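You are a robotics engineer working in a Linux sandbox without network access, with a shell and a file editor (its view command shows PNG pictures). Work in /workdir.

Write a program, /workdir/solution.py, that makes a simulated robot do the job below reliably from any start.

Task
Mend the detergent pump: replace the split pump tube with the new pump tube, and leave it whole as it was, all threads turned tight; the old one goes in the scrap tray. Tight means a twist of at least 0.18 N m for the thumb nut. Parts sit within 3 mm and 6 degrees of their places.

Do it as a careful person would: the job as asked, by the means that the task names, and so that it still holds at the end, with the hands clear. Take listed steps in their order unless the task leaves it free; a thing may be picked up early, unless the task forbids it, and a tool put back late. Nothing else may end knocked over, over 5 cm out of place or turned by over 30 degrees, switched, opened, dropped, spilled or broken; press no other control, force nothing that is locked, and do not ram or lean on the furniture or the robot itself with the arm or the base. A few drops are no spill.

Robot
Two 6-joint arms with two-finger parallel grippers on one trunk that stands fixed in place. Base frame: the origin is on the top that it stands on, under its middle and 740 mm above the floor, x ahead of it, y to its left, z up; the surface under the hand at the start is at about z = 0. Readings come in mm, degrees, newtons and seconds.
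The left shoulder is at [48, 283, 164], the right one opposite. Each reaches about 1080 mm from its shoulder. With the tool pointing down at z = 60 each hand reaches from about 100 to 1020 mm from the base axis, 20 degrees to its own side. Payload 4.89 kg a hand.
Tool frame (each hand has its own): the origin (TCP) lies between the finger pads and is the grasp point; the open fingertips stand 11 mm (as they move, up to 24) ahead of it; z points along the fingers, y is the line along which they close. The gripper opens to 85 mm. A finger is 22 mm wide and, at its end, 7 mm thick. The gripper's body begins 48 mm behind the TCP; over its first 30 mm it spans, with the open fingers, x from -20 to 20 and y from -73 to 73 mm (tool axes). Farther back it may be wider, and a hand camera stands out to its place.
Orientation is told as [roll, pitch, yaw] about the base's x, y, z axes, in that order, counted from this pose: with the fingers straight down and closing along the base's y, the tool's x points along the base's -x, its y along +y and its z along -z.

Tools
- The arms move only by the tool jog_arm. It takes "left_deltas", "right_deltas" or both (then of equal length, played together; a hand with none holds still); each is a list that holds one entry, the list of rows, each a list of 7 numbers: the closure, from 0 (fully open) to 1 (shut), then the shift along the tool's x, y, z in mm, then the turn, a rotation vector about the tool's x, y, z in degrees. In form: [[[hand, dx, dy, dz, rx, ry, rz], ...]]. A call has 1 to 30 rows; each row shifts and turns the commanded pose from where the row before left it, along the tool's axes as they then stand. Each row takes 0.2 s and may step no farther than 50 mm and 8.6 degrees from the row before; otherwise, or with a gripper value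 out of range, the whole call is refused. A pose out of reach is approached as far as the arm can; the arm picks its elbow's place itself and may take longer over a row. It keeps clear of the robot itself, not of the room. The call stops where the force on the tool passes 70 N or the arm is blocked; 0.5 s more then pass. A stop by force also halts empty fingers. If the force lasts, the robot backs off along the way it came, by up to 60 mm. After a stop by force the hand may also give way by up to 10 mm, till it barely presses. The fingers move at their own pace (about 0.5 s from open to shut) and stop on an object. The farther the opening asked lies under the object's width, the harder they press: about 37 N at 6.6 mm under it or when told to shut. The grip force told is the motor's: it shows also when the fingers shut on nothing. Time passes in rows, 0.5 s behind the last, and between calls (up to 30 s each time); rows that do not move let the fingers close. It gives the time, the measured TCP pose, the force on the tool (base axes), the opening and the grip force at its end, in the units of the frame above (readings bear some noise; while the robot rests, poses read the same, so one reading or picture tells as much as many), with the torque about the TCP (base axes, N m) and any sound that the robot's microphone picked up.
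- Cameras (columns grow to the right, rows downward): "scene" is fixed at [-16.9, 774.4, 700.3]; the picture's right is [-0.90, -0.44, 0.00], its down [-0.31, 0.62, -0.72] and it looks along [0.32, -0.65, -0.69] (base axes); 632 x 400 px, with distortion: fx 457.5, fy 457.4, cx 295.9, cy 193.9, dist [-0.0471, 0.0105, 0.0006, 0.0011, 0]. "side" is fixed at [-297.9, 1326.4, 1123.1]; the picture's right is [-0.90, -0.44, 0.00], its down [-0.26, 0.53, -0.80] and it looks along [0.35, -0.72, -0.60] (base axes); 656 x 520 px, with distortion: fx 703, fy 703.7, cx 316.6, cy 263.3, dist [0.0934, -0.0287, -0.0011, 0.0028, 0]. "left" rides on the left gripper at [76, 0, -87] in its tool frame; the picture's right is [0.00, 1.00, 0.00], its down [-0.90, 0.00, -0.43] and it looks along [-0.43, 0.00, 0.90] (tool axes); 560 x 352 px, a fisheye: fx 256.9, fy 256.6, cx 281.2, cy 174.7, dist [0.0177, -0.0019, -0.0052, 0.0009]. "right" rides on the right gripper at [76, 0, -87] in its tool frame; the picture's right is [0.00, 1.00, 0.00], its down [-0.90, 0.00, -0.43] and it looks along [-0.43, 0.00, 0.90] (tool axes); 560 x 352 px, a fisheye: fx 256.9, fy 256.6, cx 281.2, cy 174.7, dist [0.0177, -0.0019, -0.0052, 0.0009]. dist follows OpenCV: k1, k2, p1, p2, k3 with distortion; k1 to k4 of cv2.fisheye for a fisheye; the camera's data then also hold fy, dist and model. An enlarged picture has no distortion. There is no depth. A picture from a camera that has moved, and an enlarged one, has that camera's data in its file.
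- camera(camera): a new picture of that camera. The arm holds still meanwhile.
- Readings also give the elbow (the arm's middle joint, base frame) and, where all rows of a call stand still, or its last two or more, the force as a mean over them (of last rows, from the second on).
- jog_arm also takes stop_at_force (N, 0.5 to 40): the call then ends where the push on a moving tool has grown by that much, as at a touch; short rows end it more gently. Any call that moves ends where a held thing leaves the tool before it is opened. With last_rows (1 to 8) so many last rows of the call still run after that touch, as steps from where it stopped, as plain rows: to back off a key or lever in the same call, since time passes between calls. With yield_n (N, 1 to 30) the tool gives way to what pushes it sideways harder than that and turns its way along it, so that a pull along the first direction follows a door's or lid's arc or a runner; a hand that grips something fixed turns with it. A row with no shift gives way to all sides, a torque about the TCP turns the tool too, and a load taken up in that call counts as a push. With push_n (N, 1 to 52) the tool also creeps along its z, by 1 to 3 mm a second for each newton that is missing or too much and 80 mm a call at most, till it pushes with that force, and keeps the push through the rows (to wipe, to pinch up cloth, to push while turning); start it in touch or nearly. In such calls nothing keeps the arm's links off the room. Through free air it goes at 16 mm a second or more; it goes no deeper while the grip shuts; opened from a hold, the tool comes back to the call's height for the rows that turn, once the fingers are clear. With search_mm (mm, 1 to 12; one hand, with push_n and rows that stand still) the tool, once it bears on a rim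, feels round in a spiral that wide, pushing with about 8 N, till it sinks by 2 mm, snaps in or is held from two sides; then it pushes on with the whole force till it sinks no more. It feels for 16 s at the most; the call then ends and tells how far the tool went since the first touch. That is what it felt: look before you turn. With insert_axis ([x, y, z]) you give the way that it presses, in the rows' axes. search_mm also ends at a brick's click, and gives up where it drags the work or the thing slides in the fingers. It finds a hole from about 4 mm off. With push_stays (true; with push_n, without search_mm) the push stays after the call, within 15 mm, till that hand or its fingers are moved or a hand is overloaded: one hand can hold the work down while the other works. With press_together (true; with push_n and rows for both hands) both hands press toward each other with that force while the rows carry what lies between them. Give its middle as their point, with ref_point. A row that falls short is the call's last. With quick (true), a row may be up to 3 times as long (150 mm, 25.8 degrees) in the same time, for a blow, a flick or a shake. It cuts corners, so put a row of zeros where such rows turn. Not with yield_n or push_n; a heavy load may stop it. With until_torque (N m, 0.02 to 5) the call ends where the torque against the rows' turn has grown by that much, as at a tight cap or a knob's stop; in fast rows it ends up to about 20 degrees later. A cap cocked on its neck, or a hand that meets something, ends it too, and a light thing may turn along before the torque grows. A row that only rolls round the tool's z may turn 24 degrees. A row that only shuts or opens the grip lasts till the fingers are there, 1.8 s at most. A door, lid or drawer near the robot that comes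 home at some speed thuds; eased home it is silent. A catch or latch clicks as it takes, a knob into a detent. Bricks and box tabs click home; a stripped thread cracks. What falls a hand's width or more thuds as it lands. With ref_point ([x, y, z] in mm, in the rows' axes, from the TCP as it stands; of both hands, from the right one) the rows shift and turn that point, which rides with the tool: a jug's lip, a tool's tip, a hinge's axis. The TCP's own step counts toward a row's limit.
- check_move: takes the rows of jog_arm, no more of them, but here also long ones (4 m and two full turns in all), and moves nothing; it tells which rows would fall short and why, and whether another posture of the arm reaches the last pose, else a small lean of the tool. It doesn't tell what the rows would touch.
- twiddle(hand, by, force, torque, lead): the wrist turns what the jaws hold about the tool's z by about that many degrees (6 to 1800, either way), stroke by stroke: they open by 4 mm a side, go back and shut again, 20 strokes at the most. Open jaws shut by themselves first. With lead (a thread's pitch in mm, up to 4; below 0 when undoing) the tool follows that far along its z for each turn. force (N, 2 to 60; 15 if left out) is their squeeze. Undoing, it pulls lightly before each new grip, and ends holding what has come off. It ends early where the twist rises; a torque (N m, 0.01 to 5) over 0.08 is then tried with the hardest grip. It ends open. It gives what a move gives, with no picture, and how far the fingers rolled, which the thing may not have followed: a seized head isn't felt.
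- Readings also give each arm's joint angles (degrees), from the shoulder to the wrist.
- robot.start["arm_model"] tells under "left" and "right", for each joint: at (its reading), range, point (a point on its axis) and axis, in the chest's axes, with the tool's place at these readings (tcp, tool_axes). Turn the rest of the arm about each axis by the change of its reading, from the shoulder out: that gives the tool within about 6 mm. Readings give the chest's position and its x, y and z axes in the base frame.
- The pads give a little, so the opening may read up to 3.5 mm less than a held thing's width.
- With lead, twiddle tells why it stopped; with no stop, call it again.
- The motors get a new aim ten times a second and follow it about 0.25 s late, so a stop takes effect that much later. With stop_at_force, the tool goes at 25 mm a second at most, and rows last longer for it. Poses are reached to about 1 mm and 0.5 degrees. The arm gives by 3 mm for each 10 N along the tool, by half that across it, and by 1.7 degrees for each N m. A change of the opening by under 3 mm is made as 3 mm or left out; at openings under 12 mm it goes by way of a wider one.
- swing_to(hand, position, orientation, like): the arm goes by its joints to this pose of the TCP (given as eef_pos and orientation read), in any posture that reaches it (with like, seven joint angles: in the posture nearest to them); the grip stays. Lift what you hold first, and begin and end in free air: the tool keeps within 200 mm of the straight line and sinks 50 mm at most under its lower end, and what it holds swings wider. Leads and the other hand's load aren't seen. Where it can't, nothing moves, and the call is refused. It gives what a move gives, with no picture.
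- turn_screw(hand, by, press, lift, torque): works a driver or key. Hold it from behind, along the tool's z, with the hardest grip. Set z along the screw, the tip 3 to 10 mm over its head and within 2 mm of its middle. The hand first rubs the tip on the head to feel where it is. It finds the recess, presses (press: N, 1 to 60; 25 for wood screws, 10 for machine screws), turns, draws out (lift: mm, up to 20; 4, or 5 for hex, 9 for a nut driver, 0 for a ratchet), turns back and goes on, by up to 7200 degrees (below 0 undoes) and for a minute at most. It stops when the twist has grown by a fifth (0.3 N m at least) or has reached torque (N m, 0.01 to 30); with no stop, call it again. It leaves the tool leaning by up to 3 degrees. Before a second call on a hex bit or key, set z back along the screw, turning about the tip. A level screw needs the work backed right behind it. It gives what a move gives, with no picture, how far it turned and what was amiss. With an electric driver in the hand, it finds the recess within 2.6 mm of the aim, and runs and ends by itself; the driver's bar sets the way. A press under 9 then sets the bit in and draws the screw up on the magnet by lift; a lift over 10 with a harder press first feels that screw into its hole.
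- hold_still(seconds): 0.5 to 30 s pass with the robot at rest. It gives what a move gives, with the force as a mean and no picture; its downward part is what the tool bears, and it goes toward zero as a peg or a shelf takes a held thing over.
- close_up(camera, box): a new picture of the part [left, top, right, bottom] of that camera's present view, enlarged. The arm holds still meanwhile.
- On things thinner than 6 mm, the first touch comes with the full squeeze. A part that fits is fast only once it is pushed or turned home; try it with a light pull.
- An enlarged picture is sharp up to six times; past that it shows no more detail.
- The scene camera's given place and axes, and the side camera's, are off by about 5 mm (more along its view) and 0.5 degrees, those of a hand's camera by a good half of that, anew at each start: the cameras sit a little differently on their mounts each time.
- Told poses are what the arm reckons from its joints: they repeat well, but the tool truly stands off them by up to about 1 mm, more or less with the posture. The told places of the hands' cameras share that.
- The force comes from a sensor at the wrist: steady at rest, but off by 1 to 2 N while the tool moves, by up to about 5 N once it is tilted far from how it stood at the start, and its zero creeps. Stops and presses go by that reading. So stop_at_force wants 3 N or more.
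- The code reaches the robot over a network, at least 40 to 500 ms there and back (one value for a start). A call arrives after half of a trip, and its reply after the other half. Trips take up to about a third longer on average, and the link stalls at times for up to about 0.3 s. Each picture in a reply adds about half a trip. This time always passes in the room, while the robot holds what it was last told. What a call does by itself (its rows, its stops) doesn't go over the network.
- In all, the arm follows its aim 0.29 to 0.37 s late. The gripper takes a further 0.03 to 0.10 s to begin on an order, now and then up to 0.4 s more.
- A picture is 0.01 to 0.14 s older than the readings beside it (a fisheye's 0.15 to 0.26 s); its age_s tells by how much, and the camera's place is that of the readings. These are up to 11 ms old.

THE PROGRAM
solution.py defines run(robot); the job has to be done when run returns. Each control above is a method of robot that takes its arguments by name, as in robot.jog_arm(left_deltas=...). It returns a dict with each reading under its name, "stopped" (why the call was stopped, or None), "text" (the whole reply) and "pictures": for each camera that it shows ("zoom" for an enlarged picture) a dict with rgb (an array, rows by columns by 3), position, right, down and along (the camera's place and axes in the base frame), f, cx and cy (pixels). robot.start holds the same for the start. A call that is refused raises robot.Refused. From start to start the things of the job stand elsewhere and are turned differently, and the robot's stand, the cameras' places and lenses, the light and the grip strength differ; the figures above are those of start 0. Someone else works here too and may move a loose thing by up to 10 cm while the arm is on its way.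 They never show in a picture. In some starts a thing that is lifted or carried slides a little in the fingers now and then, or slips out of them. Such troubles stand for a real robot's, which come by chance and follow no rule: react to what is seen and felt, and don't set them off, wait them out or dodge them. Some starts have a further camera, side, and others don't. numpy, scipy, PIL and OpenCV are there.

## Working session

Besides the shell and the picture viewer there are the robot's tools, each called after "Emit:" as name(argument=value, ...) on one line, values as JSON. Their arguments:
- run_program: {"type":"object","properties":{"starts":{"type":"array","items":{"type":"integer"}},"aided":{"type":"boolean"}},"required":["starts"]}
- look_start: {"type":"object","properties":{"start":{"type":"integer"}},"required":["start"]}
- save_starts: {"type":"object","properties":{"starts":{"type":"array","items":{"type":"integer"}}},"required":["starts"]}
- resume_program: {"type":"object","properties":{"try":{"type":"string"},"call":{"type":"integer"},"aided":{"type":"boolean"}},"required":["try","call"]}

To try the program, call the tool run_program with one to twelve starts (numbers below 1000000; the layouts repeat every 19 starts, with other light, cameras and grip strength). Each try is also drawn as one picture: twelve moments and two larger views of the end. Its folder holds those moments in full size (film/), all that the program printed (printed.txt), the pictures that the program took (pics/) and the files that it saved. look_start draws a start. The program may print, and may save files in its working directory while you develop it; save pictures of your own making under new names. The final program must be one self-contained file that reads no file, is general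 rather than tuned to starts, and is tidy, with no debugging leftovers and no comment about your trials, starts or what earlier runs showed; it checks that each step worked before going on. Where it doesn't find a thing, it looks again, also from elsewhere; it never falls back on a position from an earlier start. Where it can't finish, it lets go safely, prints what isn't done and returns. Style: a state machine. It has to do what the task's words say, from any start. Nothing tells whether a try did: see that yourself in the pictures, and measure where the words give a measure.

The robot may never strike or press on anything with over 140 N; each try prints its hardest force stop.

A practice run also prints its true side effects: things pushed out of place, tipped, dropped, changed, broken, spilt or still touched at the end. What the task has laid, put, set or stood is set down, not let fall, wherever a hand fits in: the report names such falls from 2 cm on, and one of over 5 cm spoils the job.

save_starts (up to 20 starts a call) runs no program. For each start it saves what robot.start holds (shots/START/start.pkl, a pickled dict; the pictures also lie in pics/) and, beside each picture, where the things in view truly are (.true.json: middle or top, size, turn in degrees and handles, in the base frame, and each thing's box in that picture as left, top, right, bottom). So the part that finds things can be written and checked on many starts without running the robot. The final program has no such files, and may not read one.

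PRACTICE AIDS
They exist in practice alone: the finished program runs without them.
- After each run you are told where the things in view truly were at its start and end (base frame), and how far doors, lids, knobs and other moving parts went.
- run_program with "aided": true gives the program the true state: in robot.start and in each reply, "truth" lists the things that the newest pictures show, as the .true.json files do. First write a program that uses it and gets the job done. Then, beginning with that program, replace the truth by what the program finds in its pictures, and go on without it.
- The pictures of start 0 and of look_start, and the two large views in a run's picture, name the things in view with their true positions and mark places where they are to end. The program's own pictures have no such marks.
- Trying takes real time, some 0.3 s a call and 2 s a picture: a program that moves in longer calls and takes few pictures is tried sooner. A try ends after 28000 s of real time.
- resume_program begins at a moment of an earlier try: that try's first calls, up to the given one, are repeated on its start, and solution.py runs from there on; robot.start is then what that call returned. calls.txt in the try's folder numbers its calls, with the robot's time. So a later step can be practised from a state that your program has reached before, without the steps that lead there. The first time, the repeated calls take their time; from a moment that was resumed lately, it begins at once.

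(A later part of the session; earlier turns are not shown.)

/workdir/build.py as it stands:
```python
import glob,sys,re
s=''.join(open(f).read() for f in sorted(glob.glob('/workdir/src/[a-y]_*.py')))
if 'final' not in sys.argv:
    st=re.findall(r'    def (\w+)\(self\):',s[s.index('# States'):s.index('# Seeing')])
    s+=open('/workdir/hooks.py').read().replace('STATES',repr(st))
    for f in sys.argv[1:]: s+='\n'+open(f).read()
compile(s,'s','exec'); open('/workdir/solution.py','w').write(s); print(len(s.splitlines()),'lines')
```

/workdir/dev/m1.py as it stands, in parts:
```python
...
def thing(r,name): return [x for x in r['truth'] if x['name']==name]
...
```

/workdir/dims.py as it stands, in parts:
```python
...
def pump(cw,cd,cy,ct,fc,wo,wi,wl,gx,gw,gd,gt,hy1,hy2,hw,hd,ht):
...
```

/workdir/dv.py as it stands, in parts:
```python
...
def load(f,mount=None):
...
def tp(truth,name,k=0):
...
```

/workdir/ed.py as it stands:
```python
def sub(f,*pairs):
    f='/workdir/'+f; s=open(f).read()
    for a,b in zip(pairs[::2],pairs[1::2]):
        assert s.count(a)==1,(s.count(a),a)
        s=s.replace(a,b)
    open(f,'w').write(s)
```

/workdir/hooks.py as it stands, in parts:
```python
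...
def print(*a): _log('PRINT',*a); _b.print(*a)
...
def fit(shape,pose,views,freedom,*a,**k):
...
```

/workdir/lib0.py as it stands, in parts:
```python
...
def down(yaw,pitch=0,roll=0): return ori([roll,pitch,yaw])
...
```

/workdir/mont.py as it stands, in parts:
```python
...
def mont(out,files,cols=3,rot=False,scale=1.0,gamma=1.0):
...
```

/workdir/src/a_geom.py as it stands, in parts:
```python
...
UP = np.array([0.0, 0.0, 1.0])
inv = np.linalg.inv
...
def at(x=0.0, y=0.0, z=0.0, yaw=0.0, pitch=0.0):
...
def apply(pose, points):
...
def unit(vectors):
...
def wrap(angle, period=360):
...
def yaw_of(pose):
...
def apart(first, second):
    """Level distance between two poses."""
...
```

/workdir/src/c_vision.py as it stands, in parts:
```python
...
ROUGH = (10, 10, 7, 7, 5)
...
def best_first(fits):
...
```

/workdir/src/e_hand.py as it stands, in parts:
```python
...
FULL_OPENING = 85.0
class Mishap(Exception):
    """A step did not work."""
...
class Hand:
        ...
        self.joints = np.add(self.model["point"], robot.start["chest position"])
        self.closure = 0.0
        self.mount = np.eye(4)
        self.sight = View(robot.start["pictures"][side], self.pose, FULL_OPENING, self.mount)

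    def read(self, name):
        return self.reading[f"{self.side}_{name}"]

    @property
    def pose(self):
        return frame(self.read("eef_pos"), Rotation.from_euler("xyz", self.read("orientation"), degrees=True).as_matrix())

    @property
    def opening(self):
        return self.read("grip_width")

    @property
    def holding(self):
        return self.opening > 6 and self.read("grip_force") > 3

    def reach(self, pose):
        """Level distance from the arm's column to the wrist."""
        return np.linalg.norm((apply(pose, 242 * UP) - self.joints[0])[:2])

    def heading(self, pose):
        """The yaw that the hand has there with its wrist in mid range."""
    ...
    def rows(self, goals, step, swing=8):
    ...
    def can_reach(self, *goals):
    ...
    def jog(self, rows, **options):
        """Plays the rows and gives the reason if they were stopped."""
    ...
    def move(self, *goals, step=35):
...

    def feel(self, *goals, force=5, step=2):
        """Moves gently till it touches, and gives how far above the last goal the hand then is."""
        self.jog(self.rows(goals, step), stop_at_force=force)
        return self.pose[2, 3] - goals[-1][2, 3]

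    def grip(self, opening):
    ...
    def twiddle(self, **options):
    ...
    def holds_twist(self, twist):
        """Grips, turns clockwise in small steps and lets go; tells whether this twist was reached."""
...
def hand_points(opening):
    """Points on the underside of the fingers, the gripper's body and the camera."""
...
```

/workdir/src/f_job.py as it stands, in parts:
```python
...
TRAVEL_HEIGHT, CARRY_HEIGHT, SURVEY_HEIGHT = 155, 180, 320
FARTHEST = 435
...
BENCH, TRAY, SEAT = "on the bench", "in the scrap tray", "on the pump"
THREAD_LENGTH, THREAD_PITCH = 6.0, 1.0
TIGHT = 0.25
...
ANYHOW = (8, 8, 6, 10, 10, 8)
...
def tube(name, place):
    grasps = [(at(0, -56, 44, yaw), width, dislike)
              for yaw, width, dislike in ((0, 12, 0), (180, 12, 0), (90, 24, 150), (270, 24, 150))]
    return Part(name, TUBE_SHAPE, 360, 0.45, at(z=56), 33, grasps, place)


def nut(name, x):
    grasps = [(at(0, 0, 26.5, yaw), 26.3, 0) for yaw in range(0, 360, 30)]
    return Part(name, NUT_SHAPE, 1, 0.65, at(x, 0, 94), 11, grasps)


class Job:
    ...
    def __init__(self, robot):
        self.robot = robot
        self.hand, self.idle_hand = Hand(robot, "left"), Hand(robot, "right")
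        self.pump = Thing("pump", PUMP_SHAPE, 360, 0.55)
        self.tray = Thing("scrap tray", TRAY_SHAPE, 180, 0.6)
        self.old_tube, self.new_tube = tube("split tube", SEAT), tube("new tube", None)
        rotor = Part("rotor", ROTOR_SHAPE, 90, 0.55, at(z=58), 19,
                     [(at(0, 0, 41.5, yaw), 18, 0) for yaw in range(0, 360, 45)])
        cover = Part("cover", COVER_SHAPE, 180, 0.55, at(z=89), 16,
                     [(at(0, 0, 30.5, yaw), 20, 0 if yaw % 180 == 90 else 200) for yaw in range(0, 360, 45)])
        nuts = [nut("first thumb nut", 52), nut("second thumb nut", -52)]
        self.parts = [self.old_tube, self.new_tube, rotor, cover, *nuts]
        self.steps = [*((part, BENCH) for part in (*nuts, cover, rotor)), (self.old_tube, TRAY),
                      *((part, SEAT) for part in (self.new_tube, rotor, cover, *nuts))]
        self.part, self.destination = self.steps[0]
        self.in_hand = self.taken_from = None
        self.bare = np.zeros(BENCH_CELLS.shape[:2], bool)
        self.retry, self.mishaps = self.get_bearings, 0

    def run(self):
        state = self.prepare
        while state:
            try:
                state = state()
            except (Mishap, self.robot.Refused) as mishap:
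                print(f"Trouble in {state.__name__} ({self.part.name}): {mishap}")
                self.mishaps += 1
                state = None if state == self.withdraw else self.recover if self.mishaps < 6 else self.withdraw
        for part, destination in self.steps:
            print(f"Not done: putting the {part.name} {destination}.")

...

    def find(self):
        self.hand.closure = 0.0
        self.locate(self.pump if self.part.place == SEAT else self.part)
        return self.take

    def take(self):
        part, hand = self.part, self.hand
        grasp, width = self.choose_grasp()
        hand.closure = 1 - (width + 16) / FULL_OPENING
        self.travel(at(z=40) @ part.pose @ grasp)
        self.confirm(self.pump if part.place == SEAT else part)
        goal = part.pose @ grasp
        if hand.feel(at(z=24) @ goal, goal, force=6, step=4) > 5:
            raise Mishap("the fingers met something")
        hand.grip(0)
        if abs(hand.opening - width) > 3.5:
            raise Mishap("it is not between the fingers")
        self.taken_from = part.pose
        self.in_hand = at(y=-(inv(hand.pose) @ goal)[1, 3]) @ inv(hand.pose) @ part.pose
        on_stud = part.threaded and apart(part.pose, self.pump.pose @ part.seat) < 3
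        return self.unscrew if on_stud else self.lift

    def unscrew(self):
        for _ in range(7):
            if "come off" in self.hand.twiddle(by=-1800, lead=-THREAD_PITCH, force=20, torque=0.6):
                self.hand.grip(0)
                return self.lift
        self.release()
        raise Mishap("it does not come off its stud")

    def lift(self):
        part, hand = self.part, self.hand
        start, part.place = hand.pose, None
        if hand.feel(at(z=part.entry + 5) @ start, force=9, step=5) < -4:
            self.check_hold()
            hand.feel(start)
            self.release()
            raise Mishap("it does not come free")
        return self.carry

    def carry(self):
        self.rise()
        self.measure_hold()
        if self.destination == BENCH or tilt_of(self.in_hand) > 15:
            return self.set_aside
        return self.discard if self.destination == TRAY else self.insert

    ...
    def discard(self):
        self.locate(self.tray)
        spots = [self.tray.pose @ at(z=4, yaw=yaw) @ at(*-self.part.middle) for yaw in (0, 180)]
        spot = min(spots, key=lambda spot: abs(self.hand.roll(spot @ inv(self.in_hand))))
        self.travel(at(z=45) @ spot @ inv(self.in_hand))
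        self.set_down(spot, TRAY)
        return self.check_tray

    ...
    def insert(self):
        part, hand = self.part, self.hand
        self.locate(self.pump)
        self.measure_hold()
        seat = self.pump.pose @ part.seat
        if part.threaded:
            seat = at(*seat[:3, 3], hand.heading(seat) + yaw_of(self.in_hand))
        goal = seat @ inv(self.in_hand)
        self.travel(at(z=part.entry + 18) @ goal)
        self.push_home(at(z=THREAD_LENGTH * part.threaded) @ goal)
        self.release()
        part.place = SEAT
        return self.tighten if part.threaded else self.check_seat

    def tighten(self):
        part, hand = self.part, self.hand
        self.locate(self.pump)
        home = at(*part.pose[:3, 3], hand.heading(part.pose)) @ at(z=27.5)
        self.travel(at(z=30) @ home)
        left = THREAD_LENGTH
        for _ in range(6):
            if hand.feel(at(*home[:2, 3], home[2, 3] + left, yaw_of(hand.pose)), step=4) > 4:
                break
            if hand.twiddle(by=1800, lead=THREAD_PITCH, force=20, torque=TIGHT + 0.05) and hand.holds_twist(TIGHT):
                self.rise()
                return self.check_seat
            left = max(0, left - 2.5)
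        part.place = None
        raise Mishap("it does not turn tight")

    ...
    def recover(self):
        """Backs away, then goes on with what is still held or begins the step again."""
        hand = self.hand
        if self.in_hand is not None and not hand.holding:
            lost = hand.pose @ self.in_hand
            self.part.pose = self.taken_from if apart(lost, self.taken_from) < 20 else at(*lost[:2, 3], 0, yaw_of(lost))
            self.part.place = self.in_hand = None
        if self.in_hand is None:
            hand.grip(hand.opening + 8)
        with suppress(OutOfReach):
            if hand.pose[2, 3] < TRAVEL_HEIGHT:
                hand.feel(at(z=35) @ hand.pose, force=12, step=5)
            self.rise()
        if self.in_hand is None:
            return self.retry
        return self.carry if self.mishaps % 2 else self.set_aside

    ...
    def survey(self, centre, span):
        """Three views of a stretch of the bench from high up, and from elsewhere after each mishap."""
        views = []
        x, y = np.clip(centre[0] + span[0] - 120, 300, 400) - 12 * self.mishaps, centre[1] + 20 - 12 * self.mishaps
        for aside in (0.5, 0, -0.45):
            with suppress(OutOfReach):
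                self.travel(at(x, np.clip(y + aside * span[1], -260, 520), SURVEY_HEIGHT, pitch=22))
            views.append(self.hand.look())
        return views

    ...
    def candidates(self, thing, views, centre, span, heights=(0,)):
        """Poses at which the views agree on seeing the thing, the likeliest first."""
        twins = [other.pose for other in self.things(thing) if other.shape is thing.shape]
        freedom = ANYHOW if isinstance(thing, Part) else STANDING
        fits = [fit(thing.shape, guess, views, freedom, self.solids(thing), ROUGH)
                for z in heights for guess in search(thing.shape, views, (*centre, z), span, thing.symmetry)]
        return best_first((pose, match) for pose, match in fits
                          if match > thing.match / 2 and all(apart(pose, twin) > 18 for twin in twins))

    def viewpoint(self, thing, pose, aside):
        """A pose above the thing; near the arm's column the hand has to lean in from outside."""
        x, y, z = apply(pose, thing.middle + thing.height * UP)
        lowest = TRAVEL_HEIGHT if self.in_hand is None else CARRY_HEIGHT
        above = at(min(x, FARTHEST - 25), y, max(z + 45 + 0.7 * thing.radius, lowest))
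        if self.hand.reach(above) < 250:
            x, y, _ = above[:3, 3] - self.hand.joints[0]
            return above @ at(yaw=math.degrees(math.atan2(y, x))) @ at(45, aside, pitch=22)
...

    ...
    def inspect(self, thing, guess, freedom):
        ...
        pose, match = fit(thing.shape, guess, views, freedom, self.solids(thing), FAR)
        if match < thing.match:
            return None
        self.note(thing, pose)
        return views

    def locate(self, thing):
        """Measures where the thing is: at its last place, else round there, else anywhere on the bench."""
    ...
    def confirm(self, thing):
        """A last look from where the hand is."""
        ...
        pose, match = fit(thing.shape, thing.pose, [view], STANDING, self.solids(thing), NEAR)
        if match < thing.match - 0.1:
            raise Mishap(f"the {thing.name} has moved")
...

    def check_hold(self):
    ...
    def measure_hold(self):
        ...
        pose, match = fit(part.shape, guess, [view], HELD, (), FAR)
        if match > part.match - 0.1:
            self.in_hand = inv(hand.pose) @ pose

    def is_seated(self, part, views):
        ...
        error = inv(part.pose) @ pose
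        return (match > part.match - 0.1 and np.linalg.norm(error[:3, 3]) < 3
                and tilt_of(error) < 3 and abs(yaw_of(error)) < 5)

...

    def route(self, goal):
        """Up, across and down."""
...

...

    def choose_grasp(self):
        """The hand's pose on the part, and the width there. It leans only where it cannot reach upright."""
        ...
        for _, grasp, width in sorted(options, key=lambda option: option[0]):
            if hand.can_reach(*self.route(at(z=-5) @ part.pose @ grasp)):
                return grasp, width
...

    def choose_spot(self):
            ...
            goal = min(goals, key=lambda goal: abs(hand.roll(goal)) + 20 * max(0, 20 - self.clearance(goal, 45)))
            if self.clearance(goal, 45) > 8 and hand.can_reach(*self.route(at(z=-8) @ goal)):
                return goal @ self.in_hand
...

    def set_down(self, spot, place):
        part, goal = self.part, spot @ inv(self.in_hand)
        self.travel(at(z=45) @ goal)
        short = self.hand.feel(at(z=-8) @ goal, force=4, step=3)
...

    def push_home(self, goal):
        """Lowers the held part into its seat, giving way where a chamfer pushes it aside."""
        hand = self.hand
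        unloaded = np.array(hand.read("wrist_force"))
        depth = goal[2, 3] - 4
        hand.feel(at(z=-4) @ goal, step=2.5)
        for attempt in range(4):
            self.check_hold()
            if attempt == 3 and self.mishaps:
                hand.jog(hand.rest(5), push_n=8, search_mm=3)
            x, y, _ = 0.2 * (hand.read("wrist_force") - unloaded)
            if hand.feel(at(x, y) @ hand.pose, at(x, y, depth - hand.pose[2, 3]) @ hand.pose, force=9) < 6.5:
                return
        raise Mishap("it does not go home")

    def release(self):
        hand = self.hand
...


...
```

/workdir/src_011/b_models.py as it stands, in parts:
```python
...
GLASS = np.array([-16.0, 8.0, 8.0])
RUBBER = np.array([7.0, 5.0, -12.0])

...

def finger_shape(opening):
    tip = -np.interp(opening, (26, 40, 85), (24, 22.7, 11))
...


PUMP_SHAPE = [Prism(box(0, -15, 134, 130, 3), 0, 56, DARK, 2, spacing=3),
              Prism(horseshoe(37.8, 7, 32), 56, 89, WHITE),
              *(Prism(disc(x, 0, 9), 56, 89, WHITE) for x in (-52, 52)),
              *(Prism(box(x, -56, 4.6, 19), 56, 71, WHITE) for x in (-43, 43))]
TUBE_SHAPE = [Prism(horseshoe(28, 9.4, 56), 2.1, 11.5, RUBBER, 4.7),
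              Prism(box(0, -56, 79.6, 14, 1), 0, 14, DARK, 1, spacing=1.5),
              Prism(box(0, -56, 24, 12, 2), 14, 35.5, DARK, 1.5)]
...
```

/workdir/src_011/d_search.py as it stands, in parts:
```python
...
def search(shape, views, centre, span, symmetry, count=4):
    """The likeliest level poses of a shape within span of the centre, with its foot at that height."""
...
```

```bash
cd /workdir && sed -i 's/RUBBER = np.array(\[7.0, 5.0, -12.0\])/RUBBER = np.array([-4.0, 20.0, -16.0])/' src/b_models.py && cat > t7.py <<'E'
from dv import *
from multiprocessing import Pool
def job(d):
    vs=[load('%s/p%03d.pkl'%(d,n),np.eye(4)) for n in (4,6,8)]
    T=[t for v in vs for t in v.picture['truth']]
    F=[fit(TUBE_SHAPE,g,vs,ANYHOW,[(PUMP_SHAPE,tp(T,'pump body'))],ROUGH) for g in search(TUBE_SHAPE,vs,(300,100,0),(220,560),360,6)]
    t=tp(T,'new pump tube')
    return d[5:]+' '+' | '.join('%.2f %3.0f %4.0f'%(q,apart(P,t),wrap(yaw_of(P)-yaw_of(t))) for P,q in F)
for o in Pool(2).map(job,sorted(glob.glob('runs/01[12]_*'))): print(o)
E
python3 t7.py; python3 -c "
from dv import *
ims=[]
for d in ('012_start21','011_start18'):
    vs=[load('runs/%s/p%03d.pkl'%(d,n),np.eye(4)) for n in (4,6,8)]
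    ims+=[v.picture['rgb'][:,:,::-1] for v in vs]+[cv2.cvtColor(np.uint8(np.clip(128+25*v.light@RUBBER,0,255)),cv2.COLOR_GRAY2BGR) for v in vs]
mont('v/m1.png',ims[:6],3)
"
```

```text
011_start0 0.81   5    0 | 0.32 709 -143 | 0.19 545  -53 | 0.22 544  -52 | 0.25 640 -145 | 0.23 665  127
011_start10 0.81   5   -0 | 0.48  41  178 | 0.00 785   85 | 0.00 765   79 | 0.38  24 -149 | 0.09 503  140
011_start11 0.81   3   -0 | 0.50  39  180 | 0.14 643   -3 | 0.18 586   -7 | 0.34  32  -66 | 0.15 493  -90
011_start12 0.78   9    1 | 0.63  42 -177 | 0.45 437   22 | 0.45 427   22 | 0.46 445   22 | 0.11 537 -157
011_start14 0.77   5   -1 | 0.49  16  165 | 0.52  29  177 | 0.09 786  138 | 0.00 407   51 | 0.14 641 -123
011_start18 0.55   3    0 | 0.29 607  -78 | 0.29 670  -77 | 0.00 457   95 | 0.17 624 -167 | 0.17 533    6
011_start2 0.74   1    0 | 0.32 662  -91 | 0.41  63 -176 | 0.45 349   -2 | 0.23 637  178 | 0.23 598  -92
011_start4 0.88   5   -0 | 0.28 599   69 | 0.04 716  -57 | 0.26 521   66 | 0.25 543 -109 | 0.05 702  -58
011_start5 0.83   1   -1 | 0.57  41 -180 | 0.52 330    0 | 0.20 516    3 | 0.21 558  -81 | 0.34 555   98
011_start6 0.92   4    1 | 0.38 492   42 | 0.21 478  130 | 0.38 494   41 | 0.06 794  -89 | 0.05 808  -87
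011_start7 0.91   3    0 | 0.18 581    5 | 0.17 529    0 | 0.22 596  -88 | 0.13 553    3 | 0.17 480 -178
011_start8 0.81   5   -0 | 0.49  42  180 | 0.52 313   74 | 0.45 338   74 | 0.31 626    3 | 0.30 562    2
012_start21 0.73   2   -1 | 0.23 631  178 | 0.28 658  -91 | 0.19 521    1 | 0.24 577  -92 | 0.39  60 -175
012_start22 0.83   3   -0 | 0.23 457   16 | 0.20 445  104 | 0.22 506  107 | 0.26 523 -164 | 0.19 498   15
012_start24 0.74   3    1 | 0.15 512    9 | 0.34 556   98 | 0.19 514    3 | 0.29 481   97 | 0.00 352  -92
012_start26 0.89   8    0 | 0.18 583    6 | 0.10 529    3 | 0.22 597  -88 | 0.00 374  155 | 0.16 546 -174
012_start28 0.81   4    0 | 0.24 595 -129 | 0.24 589 -129 | 0.33 638  -39 | 0.27 561  -41 | 0.17 480   49
012_start30 0.84   2   -0 | 0.49  37  179 | 0.00 412   90 | 0.15 638   -2 | 0.16 509  -91 | 0.13 583   -6
012_start32 0.83   4   -0 | 0.42  43  177 | 0.26 462   53 | 0.19 476   55 | 0.20 468   55 | 0.28 462   57
012_start33 0.79   3   -0 | 0.46  21  164 | 0.53  36  177 | 0.23 669  142 | 0.14 645 -123 | 0.06 799  141
012_start34 0.80   5    1 | 0.23 660 -118 | 0.14 613  152 | 0.13 675  148 | 0.26 634  -29 | 0.24 627 -119
012_start35 0.80   5   -1 | 0.30 614   76 | 0.81   4   -0 | 0.57 298  161 | 0.21 552   75 | 0.49  37 -180
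012_start36 0.88   3   -1 | 0.22 635   -2 | 0.23 596   -2 | 0.34 110  179 | 0.58 271 -132 | 0.17 541  178
012_start37 0.78   2    1 | 0.32 671  -78 | 0.17 624 -169 | 0.23 657 -169 | 0.00 464   93 | 0.20 538   11
```

View /workdir/v/m1.png

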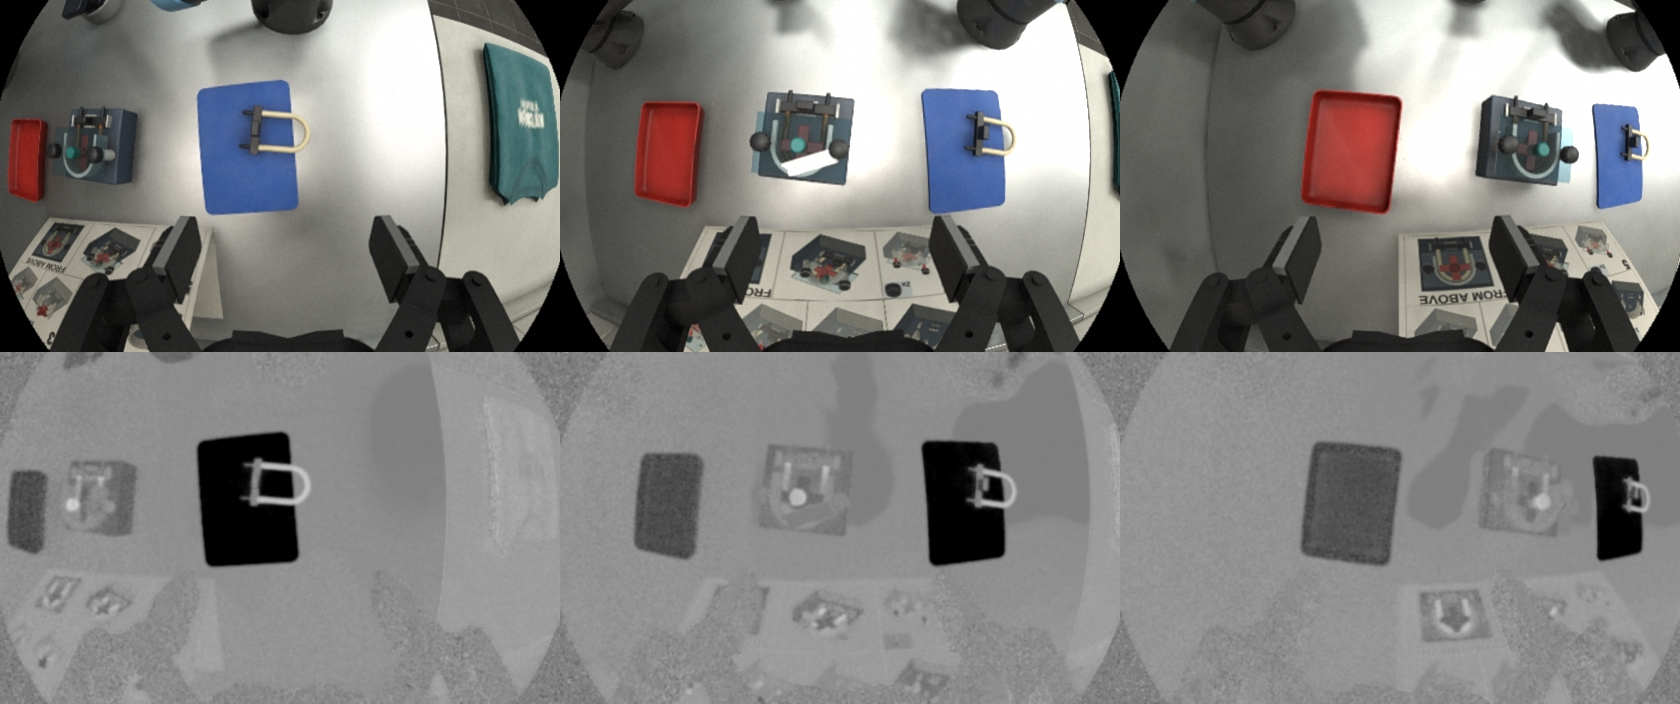

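```bash
cd /workdir && python3 - <<'E'
from ed import sub
sub('src/e_hand.py','''    def feel(self, *goals, force=5, step=2):
        """Moves gently till it touches, and gives how far above the last goal the hand then is."""
        self.jog(self.rows(goals, step), stop_at_force=force)
        return self.pose[2, 3] - goals[-1][2, 3]
''','''    def centre(self, goal):
        """Takes up the play of the joints till the hand is right above the goal."""
        for _ in range(6):
            error = (goal - self.pose)[:2, 3]
            if np.linalg.norm(error) < 0.4:
                break
            self.move(at(*(error - 0.25 * unit(error))) @ self.pose)

    def feel(self, height, force=6, step=4, aside=(0, 0)):
        """Goes gently up or down till it touches, and gives how far from that height the hand then is."""
        start = at(*aside) @ self.pose
        self.jog(self.rows([start, at(z=height - start[2, 3]) @ start], step), stop_at_force=force)
        return abs(self.height - height)
''','''    @property
    def opening(self):''','''    @property
    def height(self):
        return self.read("eef_pos")[2]

    @property
    def force(self):
        return np.array(self.read("wrist_force"))

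    @property
    def opening(self):''')
s=open('src/f_job.py').read()
def between(a,b,new):
    global s
    i=s.index(a); j=s.index(b,i); s=s[:i]+new+s[j:]
between('    def find(self):','    def carry(self):','''    def find(self):
        self.hand.closure = 0.0
        if self.part.place == SEAT or self.mishaps:
            self.locate(self.pump)
        if self.part.place != SEAT:
            self.locate(self.part)
        return self.take

    def take(self):
        part, hand = self.part, self.hand
        grasp, width = self.choose_grasp()
        hand.closure = 1 - (width + 16) / FULL_OPENING
        self.travel(at(z=40) @ part.pose @ grasp)
        self.confirm(self.pump if part.place == SEAT else part)
        goal = part.pose @ grasp
        hand.centre(goal)
        if hand.feel(goal[2, 3]) > 5:
            raise Mishap("the fingers met something")
        hand.grip(0)
        if abs(hand.opening - width) > 3.5:
            raise Mishap("it is not between the fingers")
        self.taken_from = part.pose
        self.in_hand = at(y=-(inv(hand.pose) @ goal)[1, 3]) @ inv(hand.pose) @ part.pose
        screwed_on = part.threaded and self.over_seat(part) and part.pose[2, 3] < part.seat[2, 3] + THREAD_LENGTH - 1
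        return self.unscrew if screwed_on else self.lift

    def unscrew(self):
        for _ in range(7):
            if "come off" in self.hand.twiddle(by=-1800, lead=-THREAD_PITCH, force=20, torque=2 * TIGHT):
                self.hand.grip(0)
                return self.lift
        self.release()
        raise Mishap("it does not come off its stud")

    def lift(self):
        part, hand = self.part, self.hand
        height, unloaded, part.place = hand.height, hand.force, None
        risen = any(hand.feel(height + part.entry + 5, force=9) < 4 for _ in range(4))
        if not risen or (unloaded - hand.force)[2] > 4.5:
            self.check_hold()
            hand.feel(height, force=12)
            self.release()
            part.place = SEAT if self.over_seat(part) else None
            raise Mishap("it does not come free")
        return self.carry

''')
between('        self.travel(at(z=45) @ spot @ inv','        self.set_down(spot, TRAY)','')
between('        self.travel(at(z=part.entry + 18)','        self.release()','''        self.travel(at(z=part.entry + 14) @ goal)
        self.push_home(at(z=THREAD_LENGTH * part.threaded) @ goal)
''')
between('        left = THREAD_LENGTH','        part.place = None','''        hand.centre(home)
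        if hand.feel(home[2, 3] + THREAD_LENGTH) < 4:
            for _ in range(6):
                if hand.twiddle(by=1800, lead=THREAD_PITCH, force=20, torque=TIGHT + 0.03) and hand.holds_twist(TIGHT):
                    return self.check_seat
                if hand.height < home[2, 3] - 1:
                    hand.feel(home[2, 3] + 1)
''')
between('        with suppress(OutOfReach):\n            if hand.pose','            self.rise()','''        with suppress(OutOfReach):
            hand.feel(min(hand.height + 35, SURVEY_HEIGHT), force=12)
''')
s=s.replace('return self.carry if self.mishaps % 2 else self.set_aside','return self.carry if self.mishaps % 3 else self.set_aside')
s=s.replace('self.mishaps < 6','self.mishaps < 8').replace('- 12 * self.mishaps','- 10 * self.mishaps')
between('        twins = [other','        freedom = ANYHOW','')
between('        return best_first((pose, match) for pose','    def viewpoint','''        return best_first(fitted for fitted in fits if fitted[1] > thing.match / 2 and self.has_room(thing, fitted[0]))

    def has_room(self, thing, pose):
        """Whether the thing could be there without lying inside another."""
        solids = self.solids(thing) if isinstance(thing, Part) else []
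        return np.mean(gaps(apply(pose, thing.rim + 6 * UP), solids) < 1) < 0.4

''')
s=s.replace('''        if match < thing.match:
            return None''','''        if match < thing.match or not self.has_room(thing, pose):
            return None''')
s=s.replace('match < thing.match - 0.1','match < 0.8 * thing.match').replace('if match > part.match - 0.1:','if match > 0.8 * part.match:').replace('(match > part.match - 0.1 and','(match > 0.7 * part.match and')
s=s.replace('TUBE_SHAPE, 360, 0.45','TUBE_SHAPE, 360, 0.5').replace('NUT_SHAPE, 1, 0.65','NUT_SHAPE, 1, 0.7').replace('at(z=89), 16,','at(z=89), 17,')
between('    def route(self','    def choose_grasp','''    def lifted(self, pose):
        """The pose, raised to where the hand and its load clear the pump."""
        height = TRAVEL_HEIGHT if self.in_hand is None else CARRY_HEIGHT
        return at(z=max(0, height - pose[2, 3])) @ pose

    def rise(self):
        self.hand.move(self.lifted(self.hand.pose))

    def travel(self, goal):
        """Up, across and gently down."""
        self.hand.move(self.lifted(self.hand.pose), self.lifted(goal))
        if self.hand.height > goal[2, 3] + 4 and self.hand.feel(goal[2, 3], force=8, step=5) > 4:
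            raise Mishap("something is in the way")

    def can_travel(self, goal):
        return self.hand.can_reach(self.lifted(self.hand.pose), self.lifted(goal), at(z=-8) @ goal)

    def clearance(self, goal, opening):
        """How near the hand comes to other things, or to what stands at the back, on its way down to the goal."""
        points = apply(goal, hand_points(opening))
        solids = [*self.solids(self.part), (self.tray.shape, self.tray.pose)]
        return min(gaps(points, solids).min(), (FARTHEST + 0.3 * points[:, 2] - points[:, 0]).min())

''')
s=s.replace('hand.can_reach(*self.route(at(z=-5) @ part.pose @ grasp))','self.can_travel(part.pose @ grasp)').replace('hand.can_reach(*self.route(at(z=-8) @ goal))','self.can_travel(goal)')
between('        self.travel(at(z=45) @ goal)','        self.check_hold()','''        self.travel(at(z=30) @ goal)
        short = self.hand.feel(goal[2, 3] - 8, force=4, step=3)
''')
between('    def push_home','    def release','''    def push_home(self, goal):
        """Lowers the held part into its seat. It gives way to chamfers, and lifts to try beside where it is stopped."""
        hand = self.hand
        height, depth, unloaded = hand.height, goal[2, 3] - 4, hand.force
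        for x, y in ((0, 0), (1.2, 0), (-1.2, 0), (0, 1.2), (0, -1.2)):
            hand.centre(at(x, y) @ goal)
            hand.feel(depth, force=5, step=2.5)
            for _ in range(3):
                self.check_hold()
                if hand.feel(depth, force=9, step=2, aside=0.2 * (hand.force - unloaded)[:2]) < 6.5:
                    return
            if not any(hand.feel(height, force=12) < 4 for _ in range(3)):
                break
        raise Mishap("it does not go home")

''')
open('src/f_job.py','w').write(s)
sub('src/b_models.py','def finger_shape(','''def gaps(points, solids):
    """How far each point is from lying in or under one of these (shape, pose)."""
    distances = [np.full(len(points), np.inf)]
    for shape, pose in solids:
        x, y, z = apply(inv(pose), points).T
        distances += [np.maximum(prism.plan(x, y), z - prism.top) for prism in shape]
    return np.min(distances, axis=0)


def finger_shape(''')
E
python3 build.py; grep -n "route\|feel(" src/f_job.py; sed -n '/def tighten/,/def check_seat/p' src/f_job.py
```

```text
1022 lines
145:        if hand.feel(goal[2, 3]) > 5:
166:        risen = any(hand.feel(height + part.entry + 5, force=9) < 4 for _ in range(4))
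169:            hand.feel(height, force=12)
219:        if hand.feel(home[2, 3] + THREAD_LENGTH) < 4:
224:                    hand.feel(home[2, 3] + 1)
262:            hand.feel(min(hand.height + 35, SURVEY_HEIGHT), force=12)
416:        if self.hand.height > goal[2, 3] + 4 and self.hand.feel(goal[2, 3], force=8, step=5) > 4:
473:        short = self.hand.feel(goal[2, 3] - 8, force=4, step=3)
486:            hand.feel(depth, force=5, step=2.5)
489:                if hand.feel(depth, force=9, step=2, aside=0.2 * (hand.force - unloaded)[:2]) < 6.5:
491:            if not any(hand.feel(height, force=12) < 4 for _ in range(3)):
    def tighten(self):
        part, hand = self.part, self.hand
        self.locate(self.pump)
        home = at(*part.pose[:3, 3], hand.heading(part.pose)) @ at(z=27.5)
        self.travel(at(z=30) @ home)
        hand.centre(home)
        if hand.feel(home[2, 3] + THREAD_LENGTH) < 4:
            for _ in range(6):
                if hand.twiddle(by=1800, lead=THREAD_PITCH, force=20, torque=TIGHT + 0.03) and hand.holds_twist(TIGHT):
                    return self.check_seat
                if hand.height < home[2, 3] - 1:
                    hand.feel(home[2, 3] + 1)
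        part.place = None
        raise Mishap("it does not turn tight")

    def check_seat(self):
```

```bash
cd /workdir && python3 - <<'E'
from ed import sub
sub('src/f_job.py','''hand.holds_twist(TIGHT):
''','''hand.holds_twist(TIGHT):
                    self.rise()
''')
E
python3 build.py
```

```text
1023 lines
```

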